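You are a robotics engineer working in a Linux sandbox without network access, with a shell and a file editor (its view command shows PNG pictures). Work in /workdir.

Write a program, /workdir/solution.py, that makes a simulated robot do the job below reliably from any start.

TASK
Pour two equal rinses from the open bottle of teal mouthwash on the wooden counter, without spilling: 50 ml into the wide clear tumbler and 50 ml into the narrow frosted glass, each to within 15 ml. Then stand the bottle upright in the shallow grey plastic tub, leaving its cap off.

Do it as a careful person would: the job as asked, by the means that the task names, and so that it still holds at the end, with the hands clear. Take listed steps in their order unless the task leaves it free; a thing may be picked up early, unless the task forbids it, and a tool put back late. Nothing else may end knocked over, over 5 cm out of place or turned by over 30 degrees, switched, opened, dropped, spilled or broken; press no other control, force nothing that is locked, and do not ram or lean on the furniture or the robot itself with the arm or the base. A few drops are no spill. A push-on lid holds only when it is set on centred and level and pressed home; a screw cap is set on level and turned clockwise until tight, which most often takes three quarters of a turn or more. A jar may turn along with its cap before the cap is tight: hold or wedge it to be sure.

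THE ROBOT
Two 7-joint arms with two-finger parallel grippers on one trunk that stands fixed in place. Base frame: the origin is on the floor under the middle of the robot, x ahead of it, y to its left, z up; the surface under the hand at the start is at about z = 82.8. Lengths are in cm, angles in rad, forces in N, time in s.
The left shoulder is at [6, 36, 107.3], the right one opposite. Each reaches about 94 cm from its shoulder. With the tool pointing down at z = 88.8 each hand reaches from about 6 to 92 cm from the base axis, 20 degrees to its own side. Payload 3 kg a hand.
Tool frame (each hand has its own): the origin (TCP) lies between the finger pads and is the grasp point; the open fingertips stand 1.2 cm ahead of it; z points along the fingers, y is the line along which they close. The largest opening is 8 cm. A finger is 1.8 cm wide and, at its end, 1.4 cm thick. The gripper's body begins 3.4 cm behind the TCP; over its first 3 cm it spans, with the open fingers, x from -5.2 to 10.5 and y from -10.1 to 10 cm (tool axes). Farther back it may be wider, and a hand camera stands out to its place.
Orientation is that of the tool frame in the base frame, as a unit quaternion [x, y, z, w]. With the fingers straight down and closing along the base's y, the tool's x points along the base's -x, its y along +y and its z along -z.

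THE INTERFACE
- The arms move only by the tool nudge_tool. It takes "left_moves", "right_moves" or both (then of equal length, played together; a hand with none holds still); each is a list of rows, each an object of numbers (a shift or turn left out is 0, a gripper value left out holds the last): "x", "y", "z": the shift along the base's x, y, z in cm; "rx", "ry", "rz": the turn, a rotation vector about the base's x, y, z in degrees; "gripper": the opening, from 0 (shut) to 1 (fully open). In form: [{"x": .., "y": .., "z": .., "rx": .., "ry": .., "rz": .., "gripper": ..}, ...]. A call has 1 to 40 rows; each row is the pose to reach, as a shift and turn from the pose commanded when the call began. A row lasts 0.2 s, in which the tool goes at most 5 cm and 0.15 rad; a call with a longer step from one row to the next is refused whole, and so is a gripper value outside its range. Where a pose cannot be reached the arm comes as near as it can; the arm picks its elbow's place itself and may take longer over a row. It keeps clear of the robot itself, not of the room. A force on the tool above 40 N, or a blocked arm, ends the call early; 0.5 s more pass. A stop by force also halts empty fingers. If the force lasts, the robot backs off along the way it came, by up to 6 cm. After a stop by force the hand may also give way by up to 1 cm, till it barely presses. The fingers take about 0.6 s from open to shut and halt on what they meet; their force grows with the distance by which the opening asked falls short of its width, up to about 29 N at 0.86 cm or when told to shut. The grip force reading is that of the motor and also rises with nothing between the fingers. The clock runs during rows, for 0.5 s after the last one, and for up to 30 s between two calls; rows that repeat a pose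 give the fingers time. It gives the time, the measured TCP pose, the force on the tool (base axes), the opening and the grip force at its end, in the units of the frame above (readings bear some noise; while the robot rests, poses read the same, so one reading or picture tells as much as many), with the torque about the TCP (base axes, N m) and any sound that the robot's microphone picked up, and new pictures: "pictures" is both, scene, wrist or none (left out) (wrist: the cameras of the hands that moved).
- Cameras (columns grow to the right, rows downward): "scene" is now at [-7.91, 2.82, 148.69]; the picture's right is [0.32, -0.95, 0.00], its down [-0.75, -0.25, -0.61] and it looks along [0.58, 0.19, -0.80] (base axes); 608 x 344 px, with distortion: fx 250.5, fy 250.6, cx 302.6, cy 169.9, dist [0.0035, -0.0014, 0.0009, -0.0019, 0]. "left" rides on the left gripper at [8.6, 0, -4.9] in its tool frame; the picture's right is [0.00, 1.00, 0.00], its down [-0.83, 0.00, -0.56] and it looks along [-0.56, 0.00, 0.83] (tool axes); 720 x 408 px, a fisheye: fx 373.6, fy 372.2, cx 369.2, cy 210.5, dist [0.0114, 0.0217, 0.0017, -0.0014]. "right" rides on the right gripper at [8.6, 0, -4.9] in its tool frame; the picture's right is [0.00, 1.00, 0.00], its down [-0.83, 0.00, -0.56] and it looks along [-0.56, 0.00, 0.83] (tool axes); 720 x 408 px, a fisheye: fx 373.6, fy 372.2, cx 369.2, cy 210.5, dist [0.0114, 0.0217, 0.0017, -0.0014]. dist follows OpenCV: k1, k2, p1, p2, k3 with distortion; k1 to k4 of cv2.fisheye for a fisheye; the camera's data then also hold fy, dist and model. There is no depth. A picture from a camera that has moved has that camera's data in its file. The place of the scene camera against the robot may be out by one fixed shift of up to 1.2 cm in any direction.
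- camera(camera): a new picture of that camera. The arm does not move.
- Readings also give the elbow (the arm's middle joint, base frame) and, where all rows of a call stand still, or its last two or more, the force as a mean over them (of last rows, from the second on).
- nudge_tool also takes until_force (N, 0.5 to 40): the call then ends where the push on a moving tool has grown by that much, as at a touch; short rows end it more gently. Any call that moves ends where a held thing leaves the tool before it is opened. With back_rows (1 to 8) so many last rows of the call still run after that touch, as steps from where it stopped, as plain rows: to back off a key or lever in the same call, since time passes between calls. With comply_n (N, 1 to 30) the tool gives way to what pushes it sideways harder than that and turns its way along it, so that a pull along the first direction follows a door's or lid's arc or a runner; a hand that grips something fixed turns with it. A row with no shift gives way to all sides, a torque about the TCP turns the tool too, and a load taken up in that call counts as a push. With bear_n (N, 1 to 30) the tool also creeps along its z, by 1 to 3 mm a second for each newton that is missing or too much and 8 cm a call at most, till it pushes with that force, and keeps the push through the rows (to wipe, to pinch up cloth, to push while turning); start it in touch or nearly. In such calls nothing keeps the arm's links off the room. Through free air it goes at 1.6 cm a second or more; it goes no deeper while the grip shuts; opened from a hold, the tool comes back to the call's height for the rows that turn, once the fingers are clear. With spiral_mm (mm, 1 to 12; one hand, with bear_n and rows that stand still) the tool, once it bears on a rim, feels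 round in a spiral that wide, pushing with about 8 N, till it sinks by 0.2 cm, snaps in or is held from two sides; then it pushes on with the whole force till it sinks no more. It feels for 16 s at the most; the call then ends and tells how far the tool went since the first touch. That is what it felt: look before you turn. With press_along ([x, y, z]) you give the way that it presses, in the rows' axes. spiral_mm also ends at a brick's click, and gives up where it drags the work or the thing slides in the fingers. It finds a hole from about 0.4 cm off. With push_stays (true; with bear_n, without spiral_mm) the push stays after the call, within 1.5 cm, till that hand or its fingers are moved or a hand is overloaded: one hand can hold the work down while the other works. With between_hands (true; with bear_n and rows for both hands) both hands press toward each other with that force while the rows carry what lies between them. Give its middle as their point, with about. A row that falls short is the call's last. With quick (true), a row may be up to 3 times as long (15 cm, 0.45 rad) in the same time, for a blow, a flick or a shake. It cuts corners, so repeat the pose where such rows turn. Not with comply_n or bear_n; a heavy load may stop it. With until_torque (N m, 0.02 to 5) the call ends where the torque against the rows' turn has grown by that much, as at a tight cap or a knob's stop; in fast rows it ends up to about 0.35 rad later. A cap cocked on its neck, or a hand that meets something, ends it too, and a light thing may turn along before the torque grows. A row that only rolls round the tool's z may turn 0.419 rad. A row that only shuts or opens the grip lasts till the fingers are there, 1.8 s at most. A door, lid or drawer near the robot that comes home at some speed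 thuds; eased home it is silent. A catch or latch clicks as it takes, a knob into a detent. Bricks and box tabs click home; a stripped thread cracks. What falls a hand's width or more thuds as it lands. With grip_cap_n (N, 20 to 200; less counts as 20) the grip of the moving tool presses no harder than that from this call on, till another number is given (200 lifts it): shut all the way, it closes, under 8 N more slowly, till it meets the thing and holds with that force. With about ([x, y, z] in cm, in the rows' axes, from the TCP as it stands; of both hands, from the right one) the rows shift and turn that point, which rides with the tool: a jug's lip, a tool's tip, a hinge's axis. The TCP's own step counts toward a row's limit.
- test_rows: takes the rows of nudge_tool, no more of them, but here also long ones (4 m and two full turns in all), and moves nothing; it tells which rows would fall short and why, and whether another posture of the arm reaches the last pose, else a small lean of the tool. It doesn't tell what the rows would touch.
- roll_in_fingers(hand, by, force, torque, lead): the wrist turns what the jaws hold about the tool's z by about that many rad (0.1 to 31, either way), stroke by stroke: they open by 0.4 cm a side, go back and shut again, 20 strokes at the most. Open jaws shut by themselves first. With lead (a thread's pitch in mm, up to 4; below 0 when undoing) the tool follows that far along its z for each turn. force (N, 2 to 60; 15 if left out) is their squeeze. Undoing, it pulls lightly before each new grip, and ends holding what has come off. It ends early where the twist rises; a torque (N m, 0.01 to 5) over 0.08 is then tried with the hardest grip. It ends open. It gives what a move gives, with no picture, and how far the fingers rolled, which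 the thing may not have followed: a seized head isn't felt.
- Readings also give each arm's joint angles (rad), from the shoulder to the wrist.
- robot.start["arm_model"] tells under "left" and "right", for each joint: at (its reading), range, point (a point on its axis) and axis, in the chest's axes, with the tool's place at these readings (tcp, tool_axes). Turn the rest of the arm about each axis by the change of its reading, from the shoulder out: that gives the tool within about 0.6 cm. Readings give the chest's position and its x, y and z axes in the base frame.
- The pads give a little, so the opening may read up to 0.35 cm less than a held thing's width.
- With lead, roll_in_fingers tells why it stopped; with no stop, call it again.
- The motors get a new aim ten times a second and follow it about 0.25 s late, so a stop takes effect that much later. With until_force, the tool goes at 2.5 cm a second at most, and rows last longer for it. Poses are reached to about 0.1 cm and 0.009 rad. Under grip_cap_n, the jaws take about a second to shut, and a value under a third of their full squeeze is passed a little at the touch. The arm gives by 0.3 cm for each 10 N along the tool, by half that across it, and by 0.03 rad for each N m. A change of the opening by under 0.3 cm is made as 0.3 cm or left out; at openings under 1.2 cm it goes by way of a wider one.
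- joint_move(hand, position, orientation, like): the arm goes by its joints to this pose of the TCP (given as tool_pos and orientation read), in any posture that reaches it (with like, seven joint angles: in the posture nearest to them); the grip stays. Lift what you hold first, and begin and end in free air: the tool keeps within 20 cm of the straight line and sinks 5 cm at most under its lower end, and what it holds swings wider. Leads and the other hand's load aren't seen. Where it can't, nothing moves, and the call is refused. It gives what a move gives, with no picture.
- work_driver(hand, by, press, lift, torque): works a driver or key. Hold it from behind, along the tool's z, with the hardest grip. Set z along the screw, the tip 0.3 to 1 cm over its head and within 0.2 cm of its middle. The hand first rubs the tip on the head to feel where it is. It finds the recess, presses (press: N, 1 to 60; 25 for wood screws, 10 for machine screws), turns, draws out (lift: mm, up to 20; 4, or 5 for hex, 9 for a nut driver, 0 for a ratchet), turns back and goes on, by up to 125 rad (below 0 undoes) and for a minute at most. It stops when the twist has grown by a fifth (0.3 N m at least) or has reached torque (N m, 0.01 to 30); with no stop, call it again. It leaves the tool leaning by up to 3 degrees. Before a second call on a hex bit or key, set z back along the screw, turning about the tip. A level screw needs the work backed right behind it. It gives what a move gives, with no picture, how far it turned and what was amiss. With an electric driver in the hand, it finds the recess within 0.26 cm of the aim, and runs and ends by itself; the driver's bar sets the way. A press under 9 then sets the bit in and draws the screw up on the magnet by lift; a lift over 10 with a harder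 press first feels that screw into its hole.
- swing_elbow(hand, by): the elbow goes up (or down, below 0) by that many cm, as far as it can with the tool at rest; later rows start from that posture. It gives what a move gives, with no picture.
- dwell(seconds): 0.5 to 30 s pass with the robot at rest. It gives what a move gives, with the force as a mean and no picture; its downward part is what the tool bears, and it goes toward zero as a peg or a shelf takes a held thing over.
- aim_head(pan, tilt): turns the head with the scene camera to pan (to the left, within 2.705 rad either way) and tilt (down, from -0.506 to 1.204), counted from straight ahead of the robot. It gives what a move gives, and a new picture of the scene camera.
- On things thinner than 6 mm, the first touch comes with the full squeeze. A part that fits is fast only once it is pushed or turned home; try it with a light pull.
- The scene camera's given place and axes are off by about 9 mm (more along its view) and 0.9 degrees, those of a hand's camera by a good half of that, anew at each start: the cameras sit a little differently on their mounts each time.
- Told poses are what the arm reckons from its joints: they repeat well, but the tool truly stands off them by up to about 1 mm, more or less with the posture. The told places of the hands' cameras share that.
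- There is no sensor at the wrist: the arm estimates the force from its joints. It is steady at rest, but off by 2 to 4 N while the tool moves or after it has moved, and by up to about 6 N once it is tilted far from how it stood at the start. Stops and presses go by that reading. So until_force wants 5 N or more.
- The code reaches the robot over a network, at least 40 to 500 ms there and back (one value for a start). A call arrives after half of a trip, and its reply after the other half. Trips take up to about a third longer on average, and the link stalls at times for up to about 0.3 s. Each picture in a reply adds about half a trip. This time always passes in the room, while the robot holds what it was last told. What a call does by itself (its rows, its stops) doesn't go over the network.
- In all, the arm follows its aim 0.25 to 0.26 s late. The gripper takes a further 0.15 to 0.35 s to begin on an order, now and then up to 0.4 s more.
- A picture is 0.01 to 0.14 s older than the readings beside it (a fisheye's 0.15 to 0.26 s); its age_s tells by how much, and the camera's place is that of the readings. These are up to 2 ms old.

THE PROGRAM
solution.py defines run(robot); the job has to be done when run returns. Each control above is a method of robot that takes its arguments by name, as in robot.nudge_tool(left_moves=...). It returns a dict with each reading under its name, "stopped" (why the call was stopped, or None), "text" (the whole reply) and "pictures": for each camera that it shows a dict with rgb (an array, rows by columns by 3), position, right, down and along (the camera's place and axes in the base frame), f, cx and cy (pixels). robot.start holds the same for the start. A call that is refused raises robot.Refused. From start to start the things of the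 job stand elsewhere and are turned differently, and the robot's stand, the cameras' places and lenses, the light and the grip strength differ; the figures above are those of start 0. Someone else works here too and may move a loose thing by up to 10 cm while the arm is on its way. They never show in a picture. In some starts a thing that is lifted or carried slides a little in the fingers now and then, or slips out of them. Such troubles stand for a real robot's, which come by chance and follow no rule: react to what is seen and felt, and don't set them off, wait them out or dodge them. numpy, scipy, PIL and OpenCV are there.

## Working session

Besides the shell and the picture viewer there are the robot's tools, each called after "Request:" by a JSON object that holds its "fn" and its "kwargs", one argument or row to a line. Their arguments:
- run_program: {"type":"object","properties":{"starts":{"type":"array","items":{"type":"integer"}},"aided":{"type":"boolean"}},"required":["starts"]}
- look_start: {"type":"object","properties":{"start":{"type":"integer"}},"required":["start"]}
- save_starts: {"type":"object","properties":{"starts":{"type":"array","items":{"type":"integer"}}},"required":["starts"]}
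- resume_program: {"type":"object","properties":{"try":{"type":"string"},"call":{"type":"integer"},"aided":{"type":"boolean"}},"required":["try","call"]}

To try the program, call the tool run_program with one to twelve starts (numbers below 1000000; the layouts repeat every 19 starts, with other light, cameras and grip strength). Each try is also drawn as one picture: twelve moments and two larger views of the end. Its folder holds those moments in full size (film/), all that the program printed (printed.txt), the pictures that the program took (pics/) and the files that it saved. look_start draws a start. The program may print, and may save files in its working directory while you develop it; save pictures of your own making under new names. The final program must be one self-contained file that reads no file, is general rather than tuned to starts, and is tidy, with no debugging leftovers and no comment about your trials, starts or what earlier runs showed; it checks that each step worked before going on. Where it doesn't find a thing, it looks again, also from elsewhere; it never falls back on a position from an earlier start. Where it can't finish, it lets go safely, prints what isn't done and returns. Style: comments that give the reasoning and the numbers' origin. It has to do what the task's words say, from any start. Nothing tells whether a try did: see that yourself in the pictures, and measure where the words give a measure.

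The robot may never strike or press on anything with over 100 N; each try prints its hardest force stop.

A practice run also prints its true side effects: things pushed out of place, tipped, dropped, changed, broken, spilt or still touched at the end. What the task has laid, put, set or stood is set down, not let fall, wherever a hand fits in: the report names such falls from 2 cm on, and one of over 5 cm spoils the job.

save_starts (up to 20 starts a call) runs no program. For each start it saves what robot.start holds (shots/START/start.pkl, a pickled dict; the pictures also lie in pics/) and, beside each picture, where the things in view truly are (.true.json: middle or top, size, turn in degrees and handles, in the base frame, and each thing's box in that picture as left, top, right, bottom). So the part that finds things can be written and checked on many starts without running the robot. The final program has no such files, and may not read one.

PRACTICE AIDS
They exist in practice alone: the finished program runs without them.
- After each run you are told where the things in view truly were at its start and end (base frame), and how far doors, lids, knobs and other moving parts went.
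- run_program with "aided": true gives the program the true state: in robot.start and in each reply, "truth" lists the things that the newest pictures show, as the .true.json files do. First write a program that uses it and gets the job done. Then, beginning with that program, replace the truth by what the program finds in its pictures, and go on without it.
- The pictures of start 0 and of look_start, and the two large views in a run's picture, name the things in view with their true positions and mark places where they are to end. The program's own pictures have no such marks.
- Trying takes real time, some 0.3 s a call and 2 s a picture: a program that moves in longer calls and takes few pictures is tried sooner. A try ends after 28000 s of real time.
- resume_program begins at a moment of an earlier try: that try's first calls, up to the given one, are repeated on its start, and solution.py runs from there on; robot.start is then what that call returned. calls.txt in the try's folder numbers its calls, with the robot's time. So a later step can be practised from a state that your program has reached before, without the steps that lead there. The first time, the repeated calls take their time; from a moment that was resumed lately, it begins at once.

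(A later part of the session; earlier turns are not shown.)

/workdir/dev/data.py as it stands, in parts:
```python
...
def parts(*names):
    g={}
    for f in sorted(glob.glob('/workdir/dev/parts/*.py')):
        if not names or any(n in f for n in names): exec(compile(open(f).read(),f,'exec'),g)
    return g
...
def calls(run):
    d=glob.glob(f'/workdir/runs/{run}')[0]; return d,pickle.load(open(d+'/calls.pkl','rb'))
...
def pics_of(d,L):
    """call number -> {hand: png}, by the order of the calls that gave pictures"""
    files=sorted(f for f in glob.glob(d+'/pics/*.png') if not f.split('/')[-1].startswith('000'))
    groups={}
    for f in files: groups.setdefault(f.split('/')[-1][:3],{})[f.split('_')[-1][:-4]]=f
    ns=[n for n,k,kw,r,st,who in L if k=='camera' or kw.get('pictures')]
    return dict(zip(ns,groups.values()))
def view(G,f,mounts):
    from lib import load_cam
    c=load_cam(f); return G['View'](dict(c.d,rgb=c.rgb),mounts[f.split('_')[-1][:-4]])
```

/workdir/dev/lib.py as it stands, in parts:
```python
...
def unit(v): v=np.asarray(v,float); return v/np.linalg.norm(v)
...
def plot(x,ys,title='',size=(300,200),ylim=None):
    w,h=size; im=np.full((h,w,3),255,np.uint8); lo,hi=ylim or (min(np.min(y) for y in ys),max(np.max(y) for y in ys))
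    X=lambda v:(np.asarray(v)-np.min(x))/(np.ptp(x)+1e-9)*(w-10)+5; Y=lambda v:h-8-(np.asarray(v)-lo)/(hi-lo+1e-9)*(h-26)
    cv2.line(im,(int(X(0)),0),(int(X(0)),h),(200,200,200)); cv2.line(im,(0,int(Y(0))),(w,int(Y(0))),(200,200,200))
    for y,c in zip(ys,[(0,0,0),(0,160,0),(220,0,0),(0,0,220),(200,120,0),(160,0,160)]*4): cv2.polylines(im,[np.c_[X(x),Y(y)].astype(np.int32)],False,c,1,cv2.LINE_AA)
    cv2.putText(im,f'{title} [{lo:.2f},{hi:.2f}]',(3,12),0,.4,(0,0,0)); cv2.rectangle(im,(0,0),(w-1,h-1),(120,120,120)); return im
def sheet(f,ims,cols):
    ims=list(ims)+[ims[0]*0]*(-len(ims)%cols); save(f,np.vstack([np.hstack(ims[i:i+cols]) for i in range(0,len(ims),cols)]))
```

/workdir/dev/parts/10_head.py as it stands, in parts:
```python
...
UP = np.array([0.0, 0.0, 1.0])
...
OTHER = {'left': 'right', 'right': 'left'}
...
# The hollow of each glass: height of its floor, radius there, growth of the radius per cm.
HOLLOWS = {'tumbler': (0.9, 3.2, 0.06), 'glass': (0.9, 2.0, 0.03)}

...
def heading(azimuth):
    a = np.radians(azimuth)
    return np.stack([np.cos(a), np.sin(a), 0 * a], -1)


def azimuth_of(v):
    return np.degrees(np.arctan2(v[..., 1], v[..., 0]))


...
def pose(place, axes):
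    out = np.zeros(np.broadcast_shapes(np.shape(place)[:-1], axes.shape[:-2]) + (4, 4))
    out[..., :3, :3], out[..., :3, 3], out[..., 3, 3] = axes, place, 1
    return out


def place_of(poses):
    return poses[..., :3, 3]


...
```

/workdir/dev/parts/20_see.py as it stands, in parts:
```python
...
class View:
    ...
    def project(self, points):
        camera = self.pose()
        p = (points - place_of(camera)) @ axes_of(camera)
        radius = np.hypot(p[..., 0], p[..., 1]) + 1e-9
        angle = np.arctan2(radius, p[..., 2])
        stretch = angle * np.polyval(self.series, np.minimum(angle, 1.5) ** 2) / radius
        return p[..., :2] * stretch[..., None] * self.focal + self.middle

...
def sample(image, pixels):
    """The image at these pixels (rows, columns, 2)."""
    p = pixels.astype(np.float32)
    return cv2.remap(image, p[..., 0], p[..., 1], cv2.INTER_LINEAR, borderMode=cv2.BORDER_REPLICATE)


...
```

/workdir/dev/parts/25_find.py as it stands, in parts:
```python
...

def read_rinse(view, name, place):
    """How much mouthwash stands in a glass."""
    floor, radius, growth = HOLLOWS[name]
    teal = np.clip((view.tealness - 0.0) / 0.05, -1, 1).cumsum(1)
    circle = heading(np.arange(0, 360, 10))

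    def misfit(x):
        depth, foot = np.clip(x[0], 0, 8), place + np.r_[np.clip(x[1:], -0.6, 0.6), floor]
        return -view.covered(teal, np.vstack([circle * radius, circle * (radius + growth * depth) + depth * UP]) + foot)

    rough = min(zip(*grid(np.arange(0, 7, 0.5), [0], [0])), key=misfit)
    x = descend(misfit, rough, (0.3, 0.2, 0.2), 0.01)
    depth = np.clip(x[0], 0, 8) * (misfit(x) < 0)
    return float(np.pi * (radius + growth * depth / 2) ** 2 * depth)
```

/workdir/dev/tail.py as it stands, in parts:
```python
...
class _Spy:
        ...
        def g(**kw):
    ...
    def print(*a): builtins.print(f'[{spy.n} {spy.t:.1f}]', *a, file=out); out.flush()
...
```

```bash
cd /workdir; cat dev/tail.py dev/build.sh dev/data.py dev/t23.py dev/t17.py; ls runs; nproc; free -g
```

```text
# ---- dev tail: logs calls, never part of the final program
import pickle as _pk, sys as _sys, traceback as _tb, time as _tm
_run = run
class _Spy:
    def __init__(s, r): s._r = r; s.log = []; s.start = r.start; s.Refused = r.Refused; s.n = 0; s.t = 0
    def __getattr__(s, k):
        f = getattr(s._r, k)
        def g(**kw):
            r = f(**kw); s.n += 1; s.t = r.get('time_s', s.t)
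            d = {a: b for a, b in r.items() if a != 'pictures'}
            j = _J[0]; who = []; fr = _sys._getframe(1)
            while fr and len(who) < 7: who.append(fr.f_code.co_name); fr = fr.f_back
            st = dict(todo=list(j.todo), things=j.room and {n: tuple(t) for n, t in j.room.things.items()}, mounts={h: m.copy() for h, m in j.arms.mounts.items()},
                      hold=j.hold and dict(j.hold.__dict__, grip=j.hold.grip()), tools={h: j.arms.tool(h) for h in SIDE}, poured=dict(j.poured), filled=j.filled)
            s.log.append((s.n, k, {a: (len(b) if isinstance(b, list) else b) for a, b in kw.items()}, d, st, who))
            if k == 'test_rows' and 'every row' not in r['text']: print('   TEST', r['text'][r['text'].find('('):][:130])
            if r.get('stopped'): print('   STOP', r['stopped'][:80])
            return r
        return g
_J = [None]; _init = Job.__init__
def _i(s, r): _J[0] = s; _init(s, r)
Job.__init__ = _i
def inspect(j):
    for name in ('tumbler', 'glass', 'bottle'):
        got = 0
        for hand in sorted(SIDE, key=lambda h: -SIDE[h] * j.room.things[name].place[1]):
            others = j.balls(OTHER[hand]); seen = []
            for _, tool in viewpoints(j.room, hand, name, 14, others, others, (17, 22, 28))[:60]:
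                if got < INSPECT and all(norm(place_of(tool) - p) > 12 for p in seen) and j.travel(hand, tool, rest=1):
                    j.arms.look(hand); got += 1; seen.append(place_of(tool)); print('inspect', name, hand)
            j.park(hand)
INSPECT = 2
def run(robot):
    global print
    spy = _Spy(robot); out = open('log.txt', 'w'); import builtins
    def print(*a): builtins.print(f'[{spy.n} {spy.t:.1f}]', *a, file=out); out.flush()
    try:
        _run(spy); t = spy.t
        if INSPECT and not _J[0].hold: inspect(_J[0])
    except Exception: _tb.print_exc(file=out); builtins.print('CRASH', _tb.format_exc()[-300:])
    finally:
        j = _J[0]; builtins.print('todo', j.todo, {k: round(v) for k, v in j.poured.items()}, 'filled', j.filled and round(j.filled), 't', spy.t)
        _pk.dump(spy.log, open('calls.pkl', 'wb')); out.close()
#!/bin/sh
# build.sh [dev]: assemble solution.py (dev adds the logging tail)
cd /workdir/dev; cat parts/*.py > ../solution.py
[ "$1" = dev ] && cat tail.py >> ../solution.py
python -c "import ast;ast.parse(open('/workdir/solution.py').read())"
import pickle,glob,numpy as np,sys
sys.path.insert(0,'/workdir/dev')
KEY={'bottle':'mouthwash bottle','tumbler':'rinsing cup','glass':'toothbrush glass','tub':'drip tub'}
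def parts(*names):
    g={}
    for f in sorted(glob.glob('/workdir/dev/parts/*.py')):
        if not names or any(n in f for n in names): exec(compile(open(f).read(),f,'exec'),g)
    return g
def sets(pat='007_*'):
    for d in sorted(glob.glob('/workdir/runs/'+pat)):
        log=pickle.load(open(d+'/log.pkl','rb')); T=log[7][4]
        yield d.split('_')[-1],log,{k:(np.array(T[v]['centre'][:2]+[82.8]),T[v]['yaw']+(90 if k=='tub' else 0)) for k,v in KEY.items()}

def start_pics(s):
    from lib import load_cam
    d=glob.glob(f'/workdir/runs/007_{s}')[0]; out=[]
    for h in('left','right'):
        c=load_cam(f'{d}/pics/000_{h}.png'); out.append((h,dict(c.d,rgb=c.rgb)))
    return out
def layout_room(G,s,things=None):
    base,L=pickle.load(open('/workdir/dev/layouts.pkl','rb')); o,T=L[s]
    r=G['Room'].__new__(G['Room']); r.things={k:G['Thing'](*v) for k,v in (things or T).items()}
    r.front,r.wall,r.basin,r.clutter=base['front']+o[0],base['wall']+o[0],base['basin']+o[1],base['clutter']
    r.sheet=G['Sheet'](np.array([20,-75])+o,np.array([21,-74])+o,.5); return r
def calls(run):
    d=glob.glob(f'/workdir/runs/{run}')[0]; return d,pickle.load(open(d+'/calls.pkl','rb'))
def tr(reply,name):
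    return next((t for t in reply.get('truth',[]) if t['name']==KEY[name]),None)
def pic(G,d,n,hand,mounts):
    from lib import load_cam
    c=load_cam(f'{d}/pics/{n:03d}_{hand}.png'); return G['View'](dict(c.d,rgb=c.rgb),mounts[hand])
def pics_of(d,L):
    """call number -> {hand: png}, by the order of the calls that gave pictures"""
    files=sorted(f for f in glob.glob(d+'/pics/*.png') if not f.split('/')[-1].startswith('000'))
    groups={}
    for f in files: groups.setdefault(f.split('/')[-1][:3],{})[f.split('_')[-1][:-4]]=f
    ns=[n for n,k,kw,r,st,who in L if k=='camera' or kw.get('pictures')]
    return dict(zip(ns,groups.values()))
def view(G,f,mounts):
    from lib import load_cam
    c=load_cam(f); return G['View'](dict(c.d,rgb=c.rgb),mounts[f.split('_')[-1][:-4]])
# close-ups on the upright plane through the axis, with rings: t23.py RUN name n z:r z:r ...
from data import *
from lib import *
G=parts(); globals().update(G)
def close(run,name,n,rings,ppc=75,top=5.5):
    d,L=calls(run); P=pics_of(d,L); st=L[n-1][4]; h=list(P[n])[0]; v=view(G,P[n][h],st['mounts'])
    t=tr(L[n-1][3],name); p=np.r_[t['centre'][:2],TOP] if t else st['things'][name][0]
    cam=place_of(v.pose()); away=unit((p-cam)*[1,1,0]); side=np.cross(away,UP)
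    U,W=np.meshgrid(np.arange(-4.5,4.5,1/ppc),np.arange(top,-1.8,-1/ppc))
    im=cv2.remap(v.rgb.astype(np.uint8),*np.moveaxis(v.project(p+U[...,None]*side+W[...,None]*UP).astype(np.float32),-1,0),cv2.INTER_CUBIC)
    im=(255*(im/255.)**.7).astype(np.uint8)
    for (z,r),c in zip(rings,[(255,0,0),(255,255,0),(255,0,255),(0,255,255)]):
        Q=p+heading(np.arange(0,360,6))*r+z*UP; k=((p-cam)@away)/((Q-cam)@away); X=cam+(Q-cam)*k[:,None]-p
        for a,b in zip(X@side,X[:,2]): cv2.circle(im,(int((a+4.5)*ppc),int((top-b)*ppc)),1,c,-1)
    cv2.putText(im,f'{run} {n}',(2,14),0,.5,(255,255,0)); return im
if __name__=='__main__':
    T=lambda l:[(0,3.45),(1.3,3.2),(l,3.27)]; Gl=lambda l:[(0,2.15),(1.0,1.85),(l,1.95)]
    sheet('/tmp/m.png',[close('010_start3','tumbler',97,T(2.5)),close('010_start8','tumbler',252,T(2.7)),close('010_start8','tumbler',255,T(2.7)),close('010_start3','glass',105,Gl(3.4)),close('010_start8','glass',261,Gl(3.4)),close('010_start8','glass',264,Gl(3.4))],3)
# crops of the observer's pictures: t17.py RUN name:n ...
from data import *
from lib import *
G=parts(); globals().update(G)
ims=[]
for a in sys.argv[1:]:
    if ':' not in a: d,L=calls(a); P=pics_of(d,L); continue
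    name,ns=a.split(':')
    for n in map(int,ns.split(',')):
        st=L[n-1][4]; hold=st['hold']; h=OTHER[hold['hand']] if hold else list(P[n])[0]
        v=view(G,P[n][h],st['mounts']); p=st['things'][name][0]; cam=place_of(v.pose()); away=unit((p-cam)*[1,1,0]); side=np.cross(away,UP); dirn=unit(p+4*UP-cam); up=np.cross(side,dirn)
        U,W=np.meshgrid(np.arange(-6,6,1/30),np.arange(9,-6,-1/30))
        im=cv2.remap(v.rgb.astype(np.uint8),*np.moveaxis(v.project(p+3*UP+U[...,None]*side+W[...,None]*up).astype(np.float32),-1,0),cv2.INTER_CUBIC)
        cv2.putText(im,f'{n} d{norm(cam-p):.0f} el{np.degrees(np.arcsin(unit(cam-p)[2])):.0f} {L[n][4]["poured"].get(name,0) if n<len(L) else 0:.0f}',(2,14),0,.5,(255,255,0)); ims.append(im)
sheet('/tmp/m.png',ims,5)
002_start0
003_start5
004_start5
005_start2
006_start14
006_start3
007_start19
007_start20
007_start21
007_start22
007_start23
007_start24
007_start25
007_start26
007_start27
007_start28
008_start21
008_start23
009_start3
009_start8
010_start3
010_start8
2
               total        used        free      shared  buff/cache   available
Mem:               3           0           3           0           0           3
Swap:              0           0           0
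```

```bash
cd /workdir/dev; cat ../runs/010_start3/log.txt | grep -v TEST | head -80; cat lib.py | head -80
```

```text
[23 53.4] locate right [-0.07  0.03  0.  ] 0.95
[26 57.3] gripped right 1 ['tumbler', 'glass', 'tub'] 4.07 [0.12 0.1  0.08 0.  ] 1.20
[28 59.7] advance tumbler ['tumbler', 'glass', 'tub'] slid 0.05 [-0.01 -0.02 -0.01  0.5 ]
[34 73.1] confirm tumbler [0.01 0.17 0.  ] 0.58
[37 77.3] tumbler tilt 74.8 (onset 75.8) level 0.0 flow 0.0 slid 0.24
[38 78.4] tumbler tilt 76.8 (onset 75.8) level 0.0 flow 0.0 slid 0.16
[39 79.5] tumbler tilt 78.8 (onset 75.8) level 0.0 flow 0.0 slid 0.13
[40 80.6] tumbler tilt 80.8 (onset 75.8) level 0.0 flow 0.0 slid 0.19
[41 81.7] tumbler tilt 82.8 (onset 75.8) level 24.6 flow 11.2 slid 0.19
[42 82.8] tumbler tilt 82.7 (onset 75.8) level 31.2 flow 14.2 slid 0.11
[44 85.4] The tumbler holds 14 ml.
[44 85.4] confirm tumbler [-0.08  0.06  0.  ] 0.63
[47 89.5] tumbler tilt 76.7 (onset 77.7) level 13.6 flow 0.0 slid 0.31
[48 90.6] tumbler tilt 78.7 (onset 77.7) level 13.8 flow 0.2 slid 0.27
[49 91.8] tumbler tilt 80.7 (onset 77.7) level 13.2 flow 0.0 slid 0.27
[50 93.0] tumbler tilt 82.7 (onset 77.7) level 13.9 flow 0.0 slid 0.31
[51 94.1] tumbler tilt 84.7 (onset 77.7) level 40.4 flow 11.7 slid 0.30
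[53 96.7] The tumbler holds 45 ml.
[54 96.7] advance glass ['tumbler', 'glass', 'tub'] slid 0.08 [-0.03  0.01  0.03  0.5 ]
[61 108.2] confirm glass [-0.08 -0.09  0.  ] 0.66
[64 113.3] glass tilt 81.0 (onset 82.0) level 0.0 flow 0.0 slid 0.05
[65 114.4] glass tilt 83.0 (onset 82.0) level 0.0 flow 0.0 slid 0.04
[66 115.5] glass tilt 85.0 (onset 82.0) level 12.2 flow 5.5 slid 0.03
[67 116.6] glass tilt 86.9 (onset 82.0) level 113.0 flow 51.3 slid 0.08
[69 119.2] The glass holds 113 ml.
[70 119.2] advance tub ['tumbler', 'glass', 'tub'] slid 0.14 [-0.13  0.06  0.03  0.  ]
[77 131.5] confirm tub [-0.37  0.19  0.  ] 0.77
[84 136.8] set down False [0.16 0.01 0.73] [-0.04  0.02  0.07 -0.5 ]
[85 139.3]    STOP stopped in row 7 (right hand): the force on the tool changed by as much as was a
[86 139.3] set down True [0.1  0.04 0.11] [-0.04  0.    0.03 -0.5 ]
[89 142.9] locate right [-0.17 -0.03  0.  ] 0.90
[94 155.4] Not done right: the glass holds too much.
[97 160.3] inspect tumbler left
[100 163.0] inspect tumbler left
[105 172.7] inspect glass right
[108 175.6] inspect glass right
import numpy as np, cv2, pickle, json, glob
from scipy.spatial.transform import Rotation as Rot
def unit(v): v=np.asarray(v,float); return v/np.linalg.norm(v)
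def rotm(v): return Rot.from_rotvec(np.asarray(v,float)).as_matrix()
def rotv(R): return Rot.from_matrix(R).as_rotvec()
def tool_R(az,pitch,cam_up=True):
    """tool z at azimuth az, pitch below the horizontal (deg); cam_up: tool x is the upper side"""
    a,p=np.radians([az,pitch])
    z=np.array([np.cos(a)*np.cos(p),np.sin(a)*np.cos(p),-np.sin(p)])
    x=np.array([np.cos(a)*np.sin(p),np.sin(a)*np.sin(p),np.cos(p)])
    if not cam_up: x=-x
    return np.c_[x,np.cross(z,x),z]
class Kin:
    def __init__(s,start,hand):
        m=start['arm_model'][hand]; c=np.array(start['chest position'])
        s.at=np.array(m['at']); s.rng=np.array(m['range']); s.pt=np.array(m['point'])+c
        s.ax=np.array([unit(a) for a in m['axis']]); s.tcp=np.array(m['tcp'])+c
        u,_,vt=np.linalg.svd(np.array(m['tool_axes']).T); s.R0=u@vt
    def fk(s,q):
        R=np.eye(3); t=np.zeros(3); P=[];A=[]
        for i in range(7):
            P.append(R@s.pt[i]+t); A.append(R@s.ax[i])
            Ri=cv2.Rodrigues(s.ax[i]*(q[i]-s.at[i]))[0]
            t=t+R@(s.pt[i]-Ri@s.pt[i]); R=R@Ri
        return R@s.tcp+t,R@s.R0,np.array(P),np.array(A)
    def ik(s,p,R,q0,n=60,margin=0.05):
        q=np.array(q0,float)
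        for _ in range(n):
            t,Rt,P,A=s.fk(q)
            e=np.r_[(p-t)/30,cv2.Rodrigues(R@Rt.T)[0].ravel()]
            if np.linalg.norm(e)<1e-3: return q,True
            J=np.r_[np.cross(A,t-P).T/30,A.T]
            dq=J.T@np.linalg.solve(J@J.T+0.003*np.eye(6),e)
            dq*=min(1,0.4/np.abs(dq).max())
            q=np.clip(q+dq,s.rng[:,0]+margin,s.rng[:,1]-margin)
        return q,False
class Cam:
    def __init__(s,d,rgb=None):
        s.d=d; s.rgb=d.get('rgb') if rgb is None else rgb
        s.p=np.array(d['position'],float); s.R=np.c_[d['right'],d['down'],d['along']]
        s.f=np.array([d['f'],d['fy']]); s.c=np.array([d['cx'],d['cy']]); s.k=np.array(d['dist'],float); s.fish=d['model']=='fisheye'
    def proj(s,P):
        P=np.asarray(P,float); X=(P-s.p)@s.R
        if s.fish:
            r=np.hypot(X[...,0],X[...,1])+1e-9; th=np.arctan2(r,X[...,2]); t2=th*th
            d=th*(1+t2*(s.k[0]+t2*(s.k[1]+t2*(s.k[2]+t2*s.k[3]))))
            return X[...,:2]*(d/r)[...,None]*s.f+s.c
        x=X[...,0]/X[...,2];y=X[...,1]/X[...,2];r2=x*x+y*y;k=s.k
        g=1+r2*(k[0]+r2*(k[1]+r2*k[4]))
        return np.stack([x*g+2*k[2]*x*y+k[3]*(r2+2*x*x),y*g+k[2]*(r2+2*y*y)+2*k[3]*x*y],-1)*s.f+s.c
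    def ray(s,uv):
        m=(np.asarray(uv,float)-s.c)/s.f
        if s.fish:
            d=np.hypot(m[...,0],m[...,1])+1e-9; th=d.copy()
            for _ in range(8):
                t2=th*th; th=d/(1+t2*(s.k[0]+t2*(s.k[1]+t2*(s.k[2]+t2*s.k[3]))))
            v=np.concatenate([m*(np.sin(th)/d)[...,None],np.cos(th)[...,None]],-1)
        else:
            v=np.concatenate([m,np.ones(m.shape[:-1]+(1,))],-1); v/=np.linalg.norm(v,axis=-1,keepdims=True)
        return v@s.R.T
    def at_z(s,uv,z):
        r=s.ray(uv); return s.p+r*((z-s.p[2])/r[...,2])[...,None]
def load_cam(png):
    d=json.load(open(png[:-4]+'.json')); return Cam(d,cv2.imread(png)[...,::-1].copy())
def truth(s):
    th={}
    for f in glob.glob(f'/workdir/shots/{s}/pics/*.true.json'):
        for t in json.load(open(f))['things']: th[t['name']]=t
    return th
def start(s): return pickle.load(open(f'/workdir/shots/{s}/start.pkl','rb'))
class Bot:
    def __init__(s,robot):
        s.r=robot; s.last=robot.start; s.cmd={}
        for h in('left','right'): s.sync(h)
    def meas(s,h): return np.array(s.last[h+'_tool_pos']),Rot.from_quat(s.last[h+'_orientation']).as_matrix()
    def q(s,h): return np.array(s.last[h+'_joint angles'])
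    def sync(s,h): s.cmd[h]=s.meas(h)
    def path(s,h,poses,grip=None,pictures=None,**kw):
        for i in range(0,len(poses),40):
            p0,R0=s.cmd[h]; rows=[]
```

```bash
cd /workdir/dev; python t23.py
```

```text
(no output)
```

View /tmp/m.png

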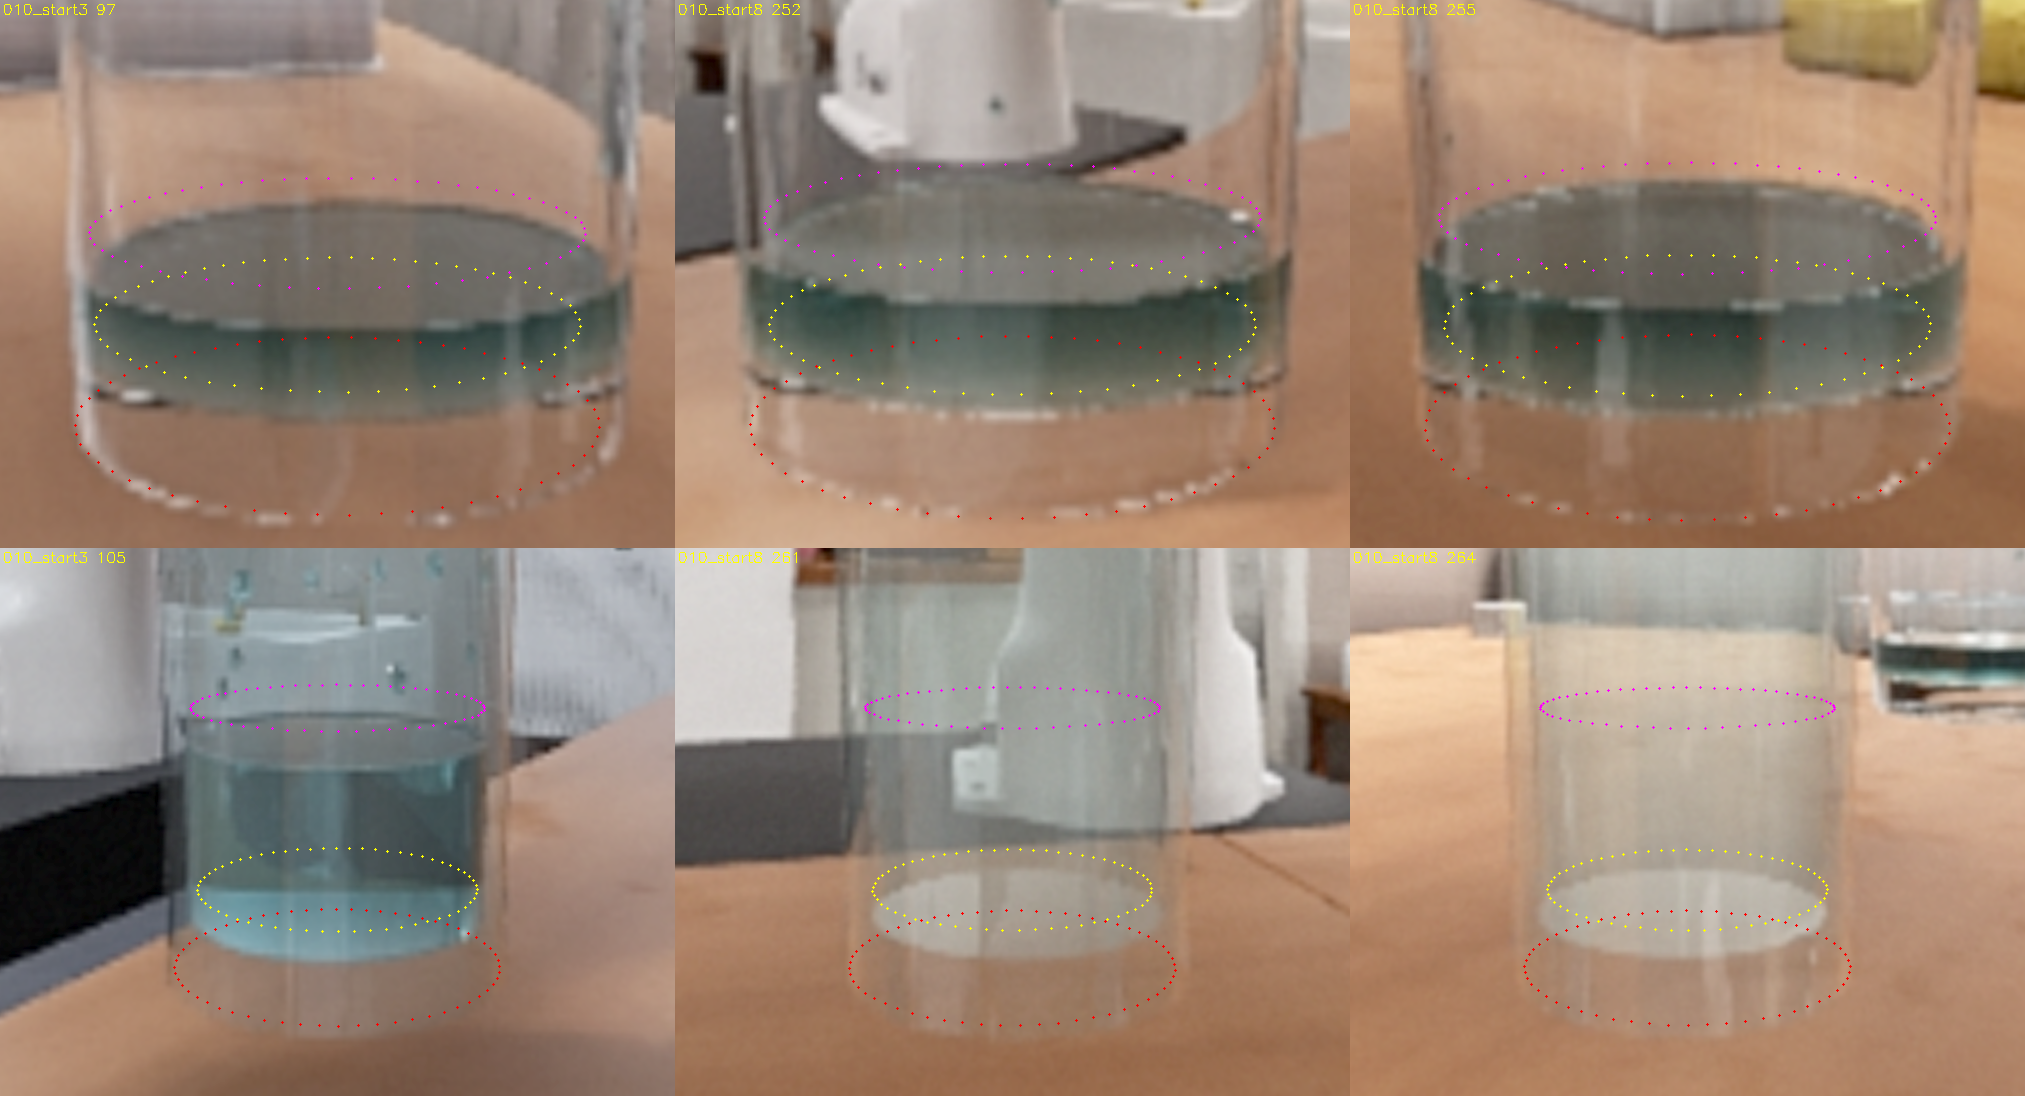

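```bash
cd /workdir/dev; python t17.py 010_start3 tumbler:34,39,40,41,42,44,50,51,53 glass:61,65,66,67,69; cat ../runs/010_start8/log.txt | grep -v TEST | grep -n "tilt\|holds" | head -30
```

```text
5:[36 74.5] tumbler tilt 75.1 (onset 76.1) level 0.0 flow 0.0 slid 0.91
6:[37 75.7] tumbler tilt 77.1 (onset 76.1) level 0.0 flow 0.0 slid 0.81
7:[38 76.8] tumbler tilt 79.1 (onset 76.1) level 0.0 flow 0.0 slid 0.82
8:[39 78.0] tumbler tilt 81.1 (onset 76.1) level 0.0 flow 0.0 slid 0.90
9:[40 79.3] tumbler tilt 83.1 (onset 76.1) level 0.0 flow 0.0 slid 0.63
10:[41 80.5] tumbler tilt 85.1 (onset 76.1) level 0.0 flow 0.0 slid 0.52
11:[42 81.7] tumbler tilt 87.1 (onset 76.1) level 0.0 flow 0.0 slid 0.20
12:[43 82.9] tumbler tilt 89.1 (onset 76.1) level 0.0 flow 0.0 slid 0.20
13:[44 84.1] tumbler tilt 91.1 (onset 76.1) level 14.2 flow 5.9 slid 0.19
14:[45 85.2] tumbler tilt 92.7 (onset 76.1) level 30.1 flow 13.1 slid 0.19
15:[46 86.4] tumbler tilt 91.8 (onset 76.1) level 39.2 flow 10.8 slid 0.22
16:[48 89.2] The tumbler holds 28 ml.
18:[51 93.8] tumbler tilt 78.9 (onset 79.9) level 27.3 flow 0.0 slid 0.78
19:[52 95.0] tumbler tilt 80.9 (onset 79.9) level 27.6 flow 0.3 slid 0.80
20:[53 96.2] tumbler tilt 82.8 (onset 79.9) level 27.7 flow 0.2 slid 0.72
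21:[54 97.4] tumbler tilt 84.8 (onset 79.9) level 27.6 flow 0.0 slid 0.72
22:[55 98.6] tumbler tilt 86.8 (onset 79.9) level 49.4 flow 9.0 slid 0.69
23:[57 101.5] The tumbler holds 54 ml.
```

View /tmp/m.png

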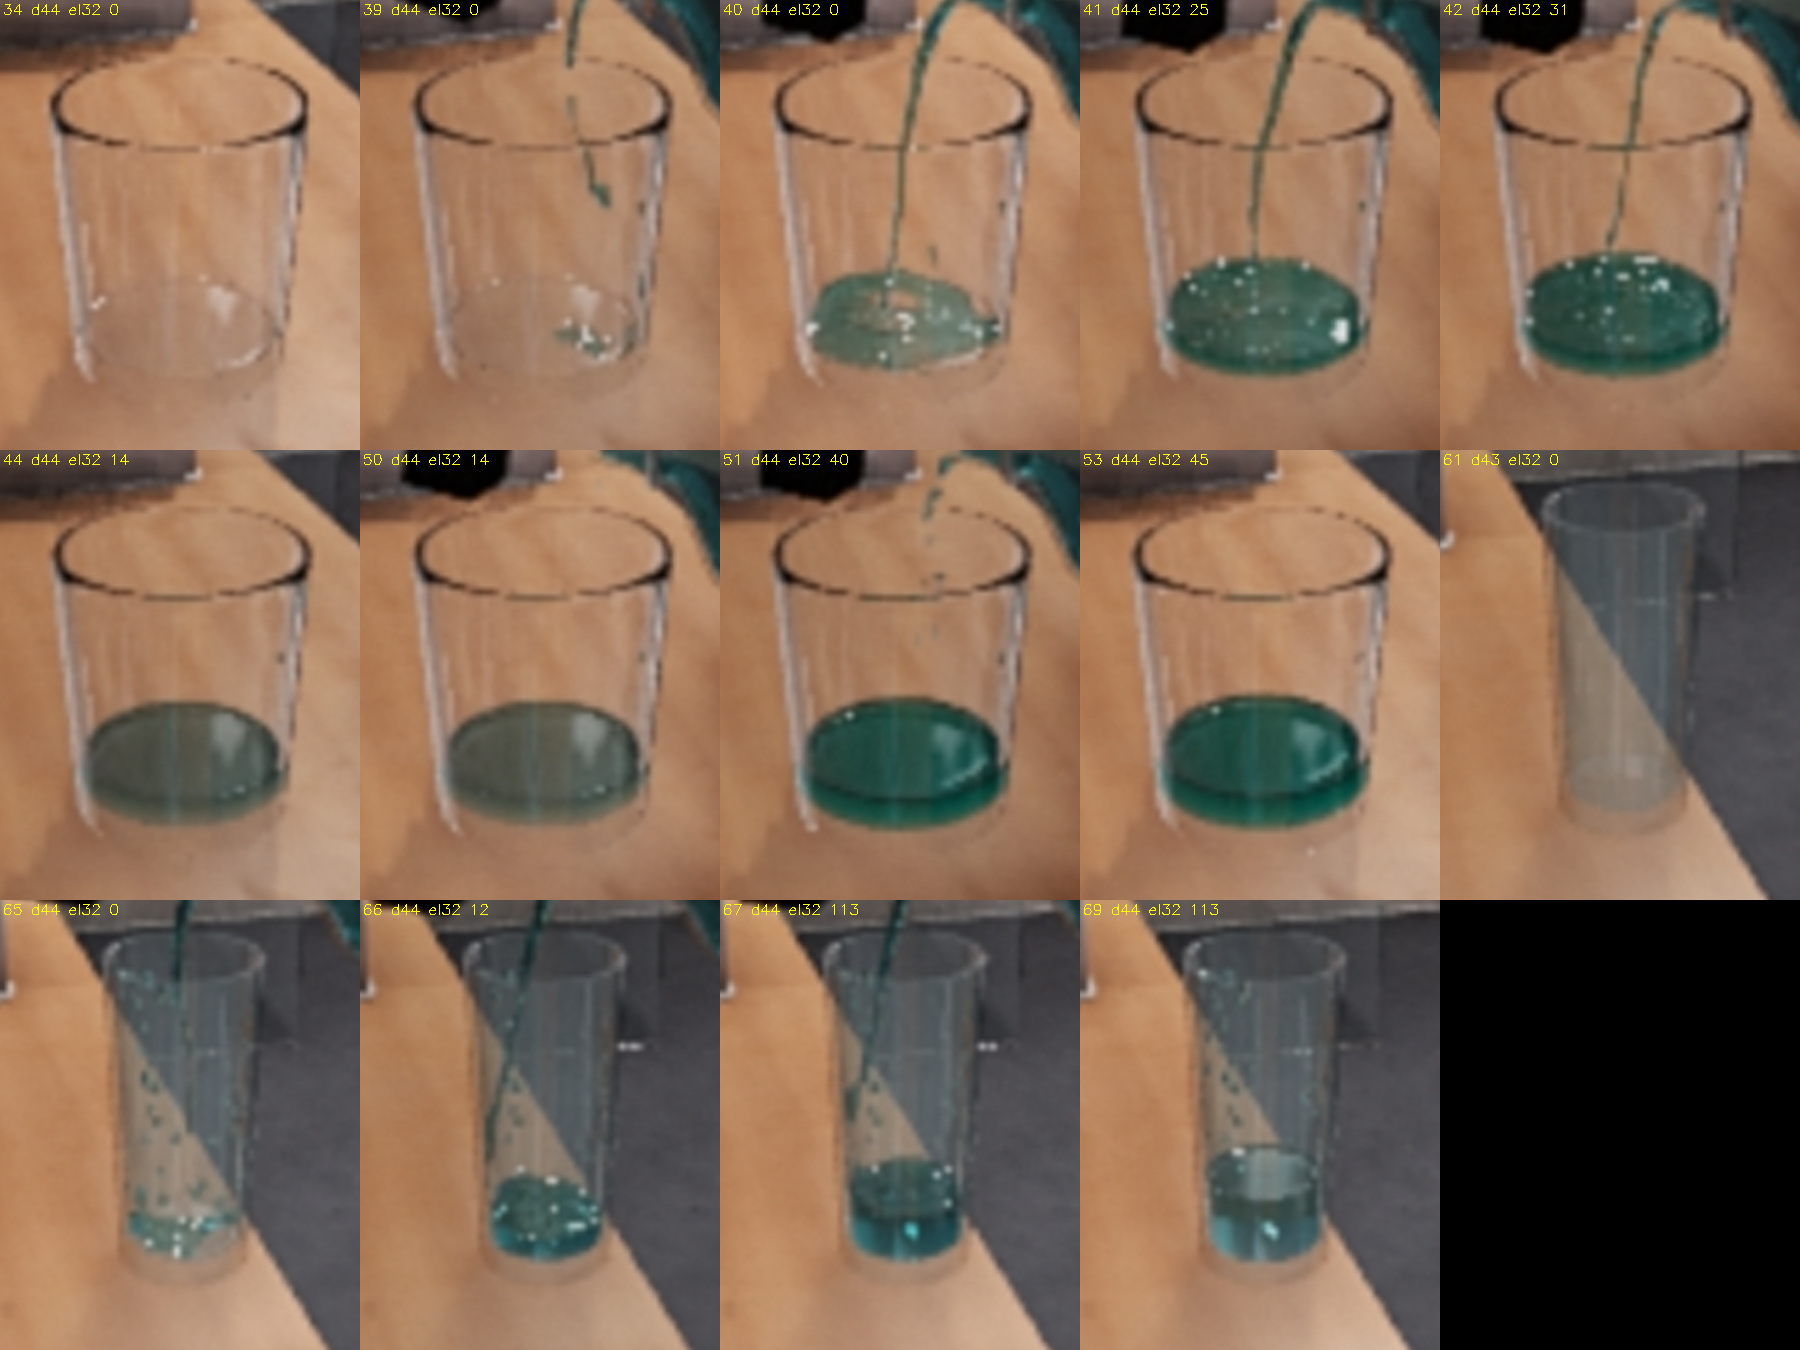

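```bash
cd /workdir/dev; cat > t24.py <<'E'
# difference images against the empty glass: t24.py RUN name:base:n,n ...
from data import *
from lib import *
G=parts(); globals().update(G)
ims=[]
for a in sys.argv[1:]:
    if ':' not in a: d,L=calls(a); P=pics_of(d,L); continue
    name,b,ns=a.split(':'); b=int(b)
    st=L[b-1][4]; h=OTHER[st['hold']['hand']]; v0=view(G,P[b][h],st['mounts']); p=st['things'][name][0]
    cam=place_of(v0.pose()); away=unit((p-cam)*[1,1,0]); side=np.cross(away,UP); dirn=unit(p+4*UP-cam); up=np.cross(side,dirn)
    U,W=np.meshgrid(np.arange(-5,5,1/24),np.arange(4,-5.5,-1/24)); px=v0.project(p+3*UP+U[...,None]*side+W[...,None]*up)
    for n in map(int,ns.split(',')):
        v=view(G,P[n][h],st['mounts']); D=v.tones-v0.tones
        a=sample(v.rgb,px).astype(np.uint8)
        f=lambda x:np.repeat(np.clip(128+250*sample(x,px),0,255).astype(np.uint8)[...,None],3,2)
        im=np.vstack([a,f(D[...,1]-D[...,0]),f(D[...,2]-D[...,0]),f(-D[...,0]*.6)])
        cv2.putText(im,f'{n}',(2,14),0,.5,(255,255,0)); ims.append(im)
sheet('/tmp/m.png',ims,8)
E
python t24.py 010_start3 tumbler:37:40,41,44,53 glass:64:66,67,69 010_start8 tumbler:36:48
```

```text
(no output)
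```

View /tmp/m.png

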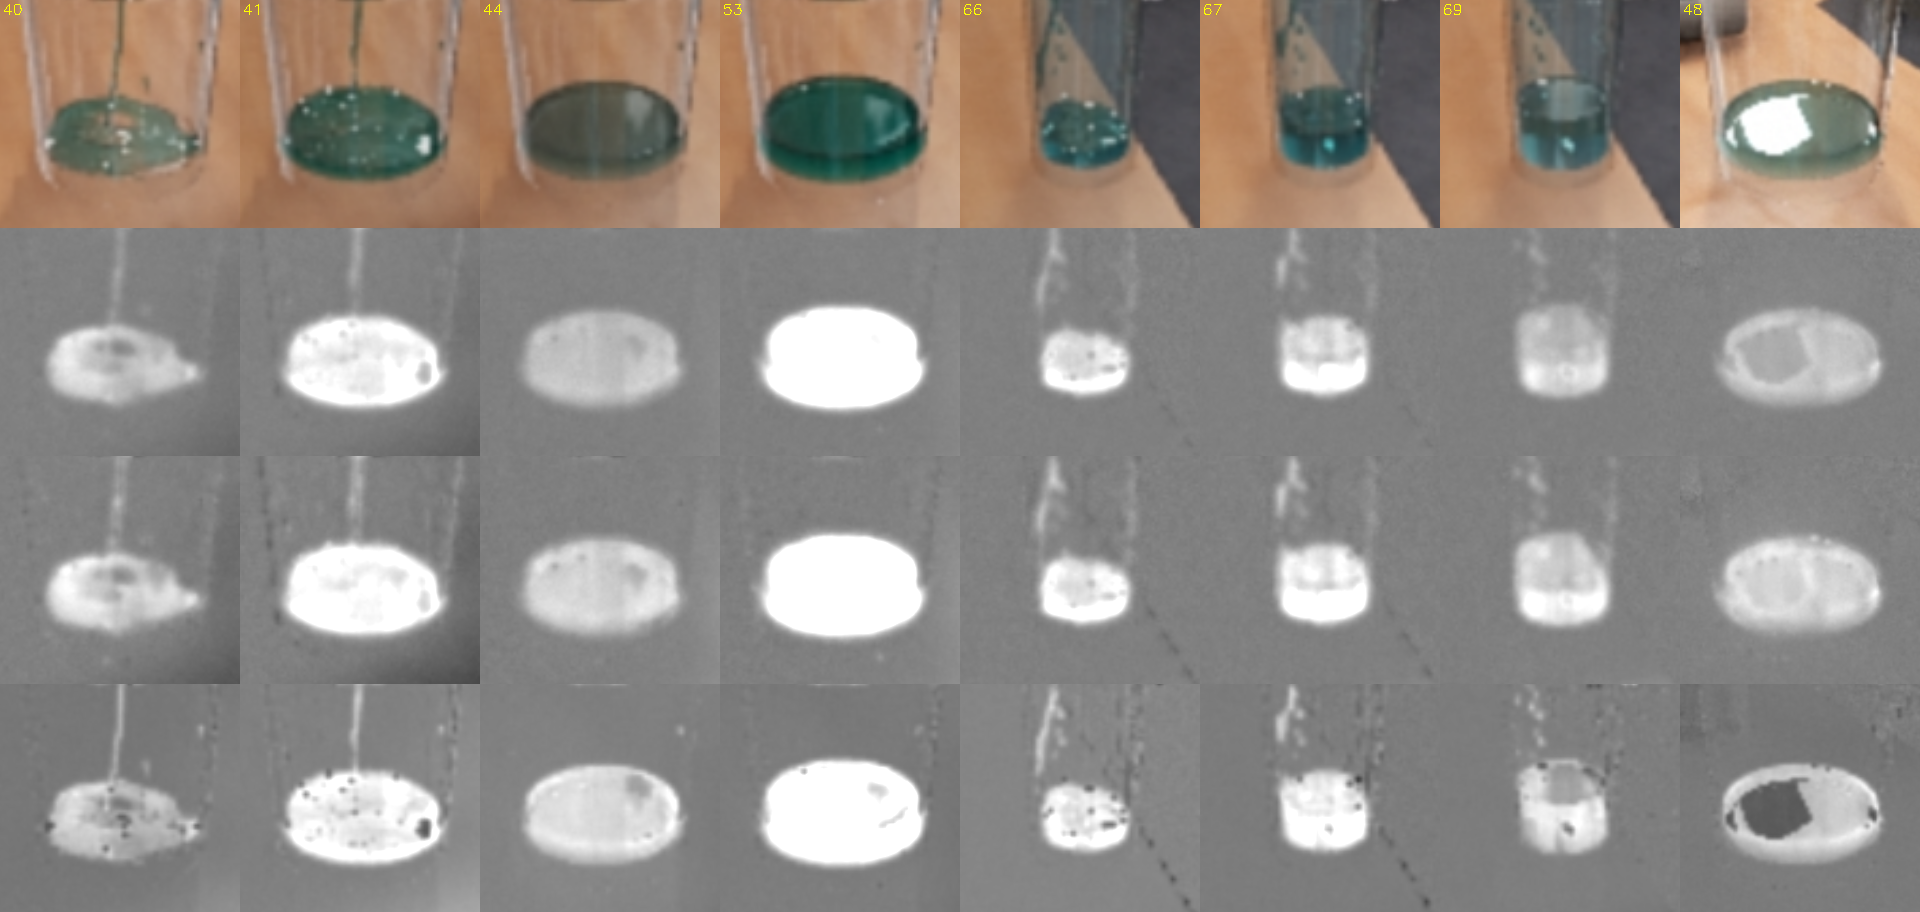

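```bash
cd /workdir/dev; python - <<'E'
import re
p='parts/25_find.py'; s=open(p).read()
i=s.index('def read_rinse')
s=s[:i]+'''class Gauge:
    """Reads how much mouthwash stands in a glass, from a camera that stays where it took the first
    picture; the glass held so much then.  What lies behind a glass may look teal too, so the far
    edge of the surface is sought as the upper end of what has changed since that picture.  The
    near edge of the floor, with wood in front of it, gives the zero in spite of the camera's errors."""

    HEIGHTS = np.arange(-1.0, 7.0, 0.02)    # over the floor of the hollow

    def __init__(self, name, place, first, held):
        floor, radius, growth = HOLLOWS[name]
        depths = np.maximum(self.HEIGHTS, 0)
        self.volumes = np.pi * (radius + growth * depths / 2) ** 2 * depths
        arc = heading(azimuth_of(place - place_of(first.pose())) + np.arange(-40, 41, 4))
        middles = place + np.multiply.outer(floor + self.HEIGHTS, UP)[:, None]
        self.far, self.near = (middles + np.multiply.outer(side * (radius + growth * depths), arc) for side in (1, -1))
        self.first, self.held = sample(first.tones, first.project(self.far)), held
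        self.foot = np.full(len(self.HEIGHTS), -1.0)
        self.read(first)

    def edge(self, profile, near, within):
        """The height near the given one at which the profile rises most steeply."""
        rise = ndimage.gaussian_filter1d(profile, 4, order=1)
        return self.HEIGHTS[np.argmax(np.where(np.abs(self.HEIGHTS - near) < within, rise, -1))]

    def read(self, view):
        # Mouthwash at rest fades toward the floor, so the strongest of all pictures counts there.
        self.foot = np.maximum(self.foot, np.median(sample(view.tealness, view.project(self.near)), 1))
        zero = self.edge(self.foot, 0, 0.6)
        # Shadows change mainly the brightness, so that counts less than the hue.  The median along
        # each arc is blind to the stream and to drops on the wall.
        red, green, blue = np.moveaxis(sample(view.tones, view.project(self.far)) - self.first, -1, 0)
        change = np.median(np.sqrt((green - red) ** 2 / 2 + (blue - red) ** 2 / 2 + (0.3 * red) ** 2), 1)
        above = np.interp(self.HEIGHTS - zero, self.HEIGHTS, self.volumes) > self.held
        evidence = np.cumsum(np.clip(change / 0.08 - 1, -1, 1) * above)
        self.debug = change, zero
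        if evidence.max() < 3:
            return self.held
        level = self.edge(-change, self.HEIGHTS[np.argmax(evidence)] - 0.1, 0.35)
        return max(float(np.interp(level - zero, self.HEIGHTS, self.volumes)), self.held)
'''
open(p,'w').write(s)
p='parts/10_head.py'; s=open(p).read()
s=s.replace("{'tumbler': (0.9, 3.2, 0.06), 'glass': (0.9, 2.0, 0.03)}","{'tumbler': (1.0, 3.28, 0.05), 'glass': (0.7, 1.92, 0.038)}")
open(p,'w').write(s)
E
grep -n "def plot" -A14 lib.py
cat > t25.py <<'E'
# gauge replay: t25.py RUN name:base:held:lo-hi
from data import *
from lib import *
G=parts(); globals().update(G)
ims=[]
for a in sys.argv[1:]:
    if ':' not in a: d,L=calls(a); P=pics_of(d,L); continue
    name,b,held,ns=a.split(':'); b=int(b); lo,hi=map(int,ns.split('-'))
    st=L[b-1][4]; h=OTHER[st['hold']['hand']]; g=Gauge(name,st['things'][name][0],view(G,P[b][h],st['mounts']),float(held)); cs=[]
    for n in range(lo,hi+1):
        if n in P and h in P[n]:
            r=g.read(view(G,P[n][h],st['mounts'])); print(f'{n}:{r:.1f}/{g.debug[1]:.2f}',end=' '); cs.append((g.HEIGHTS,g.debug[0]))
    print(); ims.append(plot(cs+[(g.HEIGHTS,g.foot)],a,(-1,5),(-.2,.8)))
sheet('/tmp/m.png',ims,3)
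E
```

```text
120:def plot(x,ys,title='',size=(300,200),ylim=None):
121-    w,h=size; im=np.full((h,w,3),255,np.uint8); lo,hi=ylim or (min(np.min(y) for y in ys),max(np.max(y) for y in ys))
122-    X=lambda v:(np.asarray(v)-np.min(x))/(np.ptp(x)+1e-9)*(w-10)+5; Y=lambda v:h-8-(np.asarray(v)-lo)/(hi-lo+1e-9)*(h-26)
123-    cv2.line(im,(int(X(0)),0),(int(X(0)),h),(200,200,200)); cv2.line(im,(0,int(Y(0))),(w,int(Y(0))),(200,200,200))
124-    for y,c in zip(ys,[(0,0,0),(0,160,0),(220,0,0),(0,0,220),(200,120,0),(160,0,160)]*4): cv2.polylines(im,[np.c_[X(x),Y(y)].astype(np.int32)],False,c,1,cv2.LINE_AA)
125-    cv2.putText(im,f'{title} [{lo:.2f},{hi:.2f}]',(3,12),0,.4,(0,0,0)); cv2.rectangle(im,(0,0),(w-1,h-1),(120,120,120)); return im
126-def sheet(f,ims,cols):
127-    ims=list(ims)+[ims[0]*0]*(-len(ims)%cols); save(f,np.vstack([np.hstack(ims[i:i+cols]) for i in range(0,len(ims),cols)]))
```

```bash
cd /workdir/dev; sed -i 's/cs.append((g.HEIGHTS,g.debug\[0\]))/cs.append(g.debug[0][:300])/; s/plot(cs+\[(g.HEIGHTS,g.foot)\],a,(-1,5),(-.2,.8))/plot(g.HEIGHTS[:300],cs+[g.foot[:300]],a,(600,330),(-.2,.8))/' t25.py; python t25.py 010_start3 tumbler:37:0:37-53 tumbler:47:25:47-53 glass:64:0:64-69 010_start8 tumbler:36:0:36-57 tumbler:51:33:51-57; grep -n "tilt\|holds" ../runs/009_start*/log.txt | head -40
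```

```text
37:0.0/-0.08 38:0.0/-0.08 39:0.0/-0.02 40:0.0/0.32 41:15.7/0.14 42:16.3/0.14 44:26.0/0.14 47:26.7/0.14 48:26.0/0.14 49:26.7/0.14 50:26.0/0.14 51:31.5/0.02 53:37.1/0.02 
47:25.0/0.10 48:25.0/0.10 49:25.0/0.08 50:25.0/0.08 51:32.2/0.02 53:37.8/0.02 
64:0.0/-0.06 65:0.0/0.16 66:9.4/0.08 67:18.6/0.08 69:25.8/0.08 
36:0.0/0.28 37:0.0/0.22 38:0.0/0.24 39:0.0/0.00 40:0.0/0.02 41:0.0/0.40 42:0.0/0.30 43:0.0/0.30 44:12.2/0.04 45:19.1/0.12 46:32.9/0.08 48:33.6/0.08 51:30.8/0.08 52:34.3/0.08 53:33.6/0.08 54:32.2/0.08 55:40.6/0.02 57:46.9/-0.02 
51:33.0/0.04 52:33.0/0.04 53:33.0/0.04 54:33.0/0.04 55:42.7/0.02 57:48.3/-0.02 
../runs/009_start8/log.txt:6:[39 75.6] tumbler tilt 75.8 t 75.6 0.0
../runs/009_start8/log.txt:7:[41 77.2] tumbler tilt 75.8 t 77.2 9.9
../runs/009_start8/log.txt:8:[43 78.7] tumbler tilt 75.8 t 78.7 18.0
../runs/009_start8/log.txt:9:[45 80.2] tumbler tilt 75.8 t 80.2 21.7
../runs/009_start8/log.txt:10:[47 81.7] tumbler tilt 75.8 t 81.7 21.8
../runs/009_start8/log.txt:11:[49 83.2] tumbler tilt 75.8 t 83.2 22.0
../runs/009_start8/log.txt:12:[53 86.3] tumbler tilt 79.8 t 86.3 28.3
../runs/009_start8/log.txt:13:[55 87.8] tumbler tilt 79.8 t 87.8 37.7
../runs/009_start8/log.txt:14:[57 89.3] tumbler tilt 79.8 t 89.3 43.0
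../runs/009_start8/log.txt:15:[59 90.8] tumbler tilt 79.8 t 90.8 47.4
../runs/009_start8/log.txt:16:[61 92.3] tumbler tilt 79.8 t 92.3 49.2
../runs/009_start8/log.txt:17:[63 93.9] tumbler tilt 79.8 t 93.9 51.1
```

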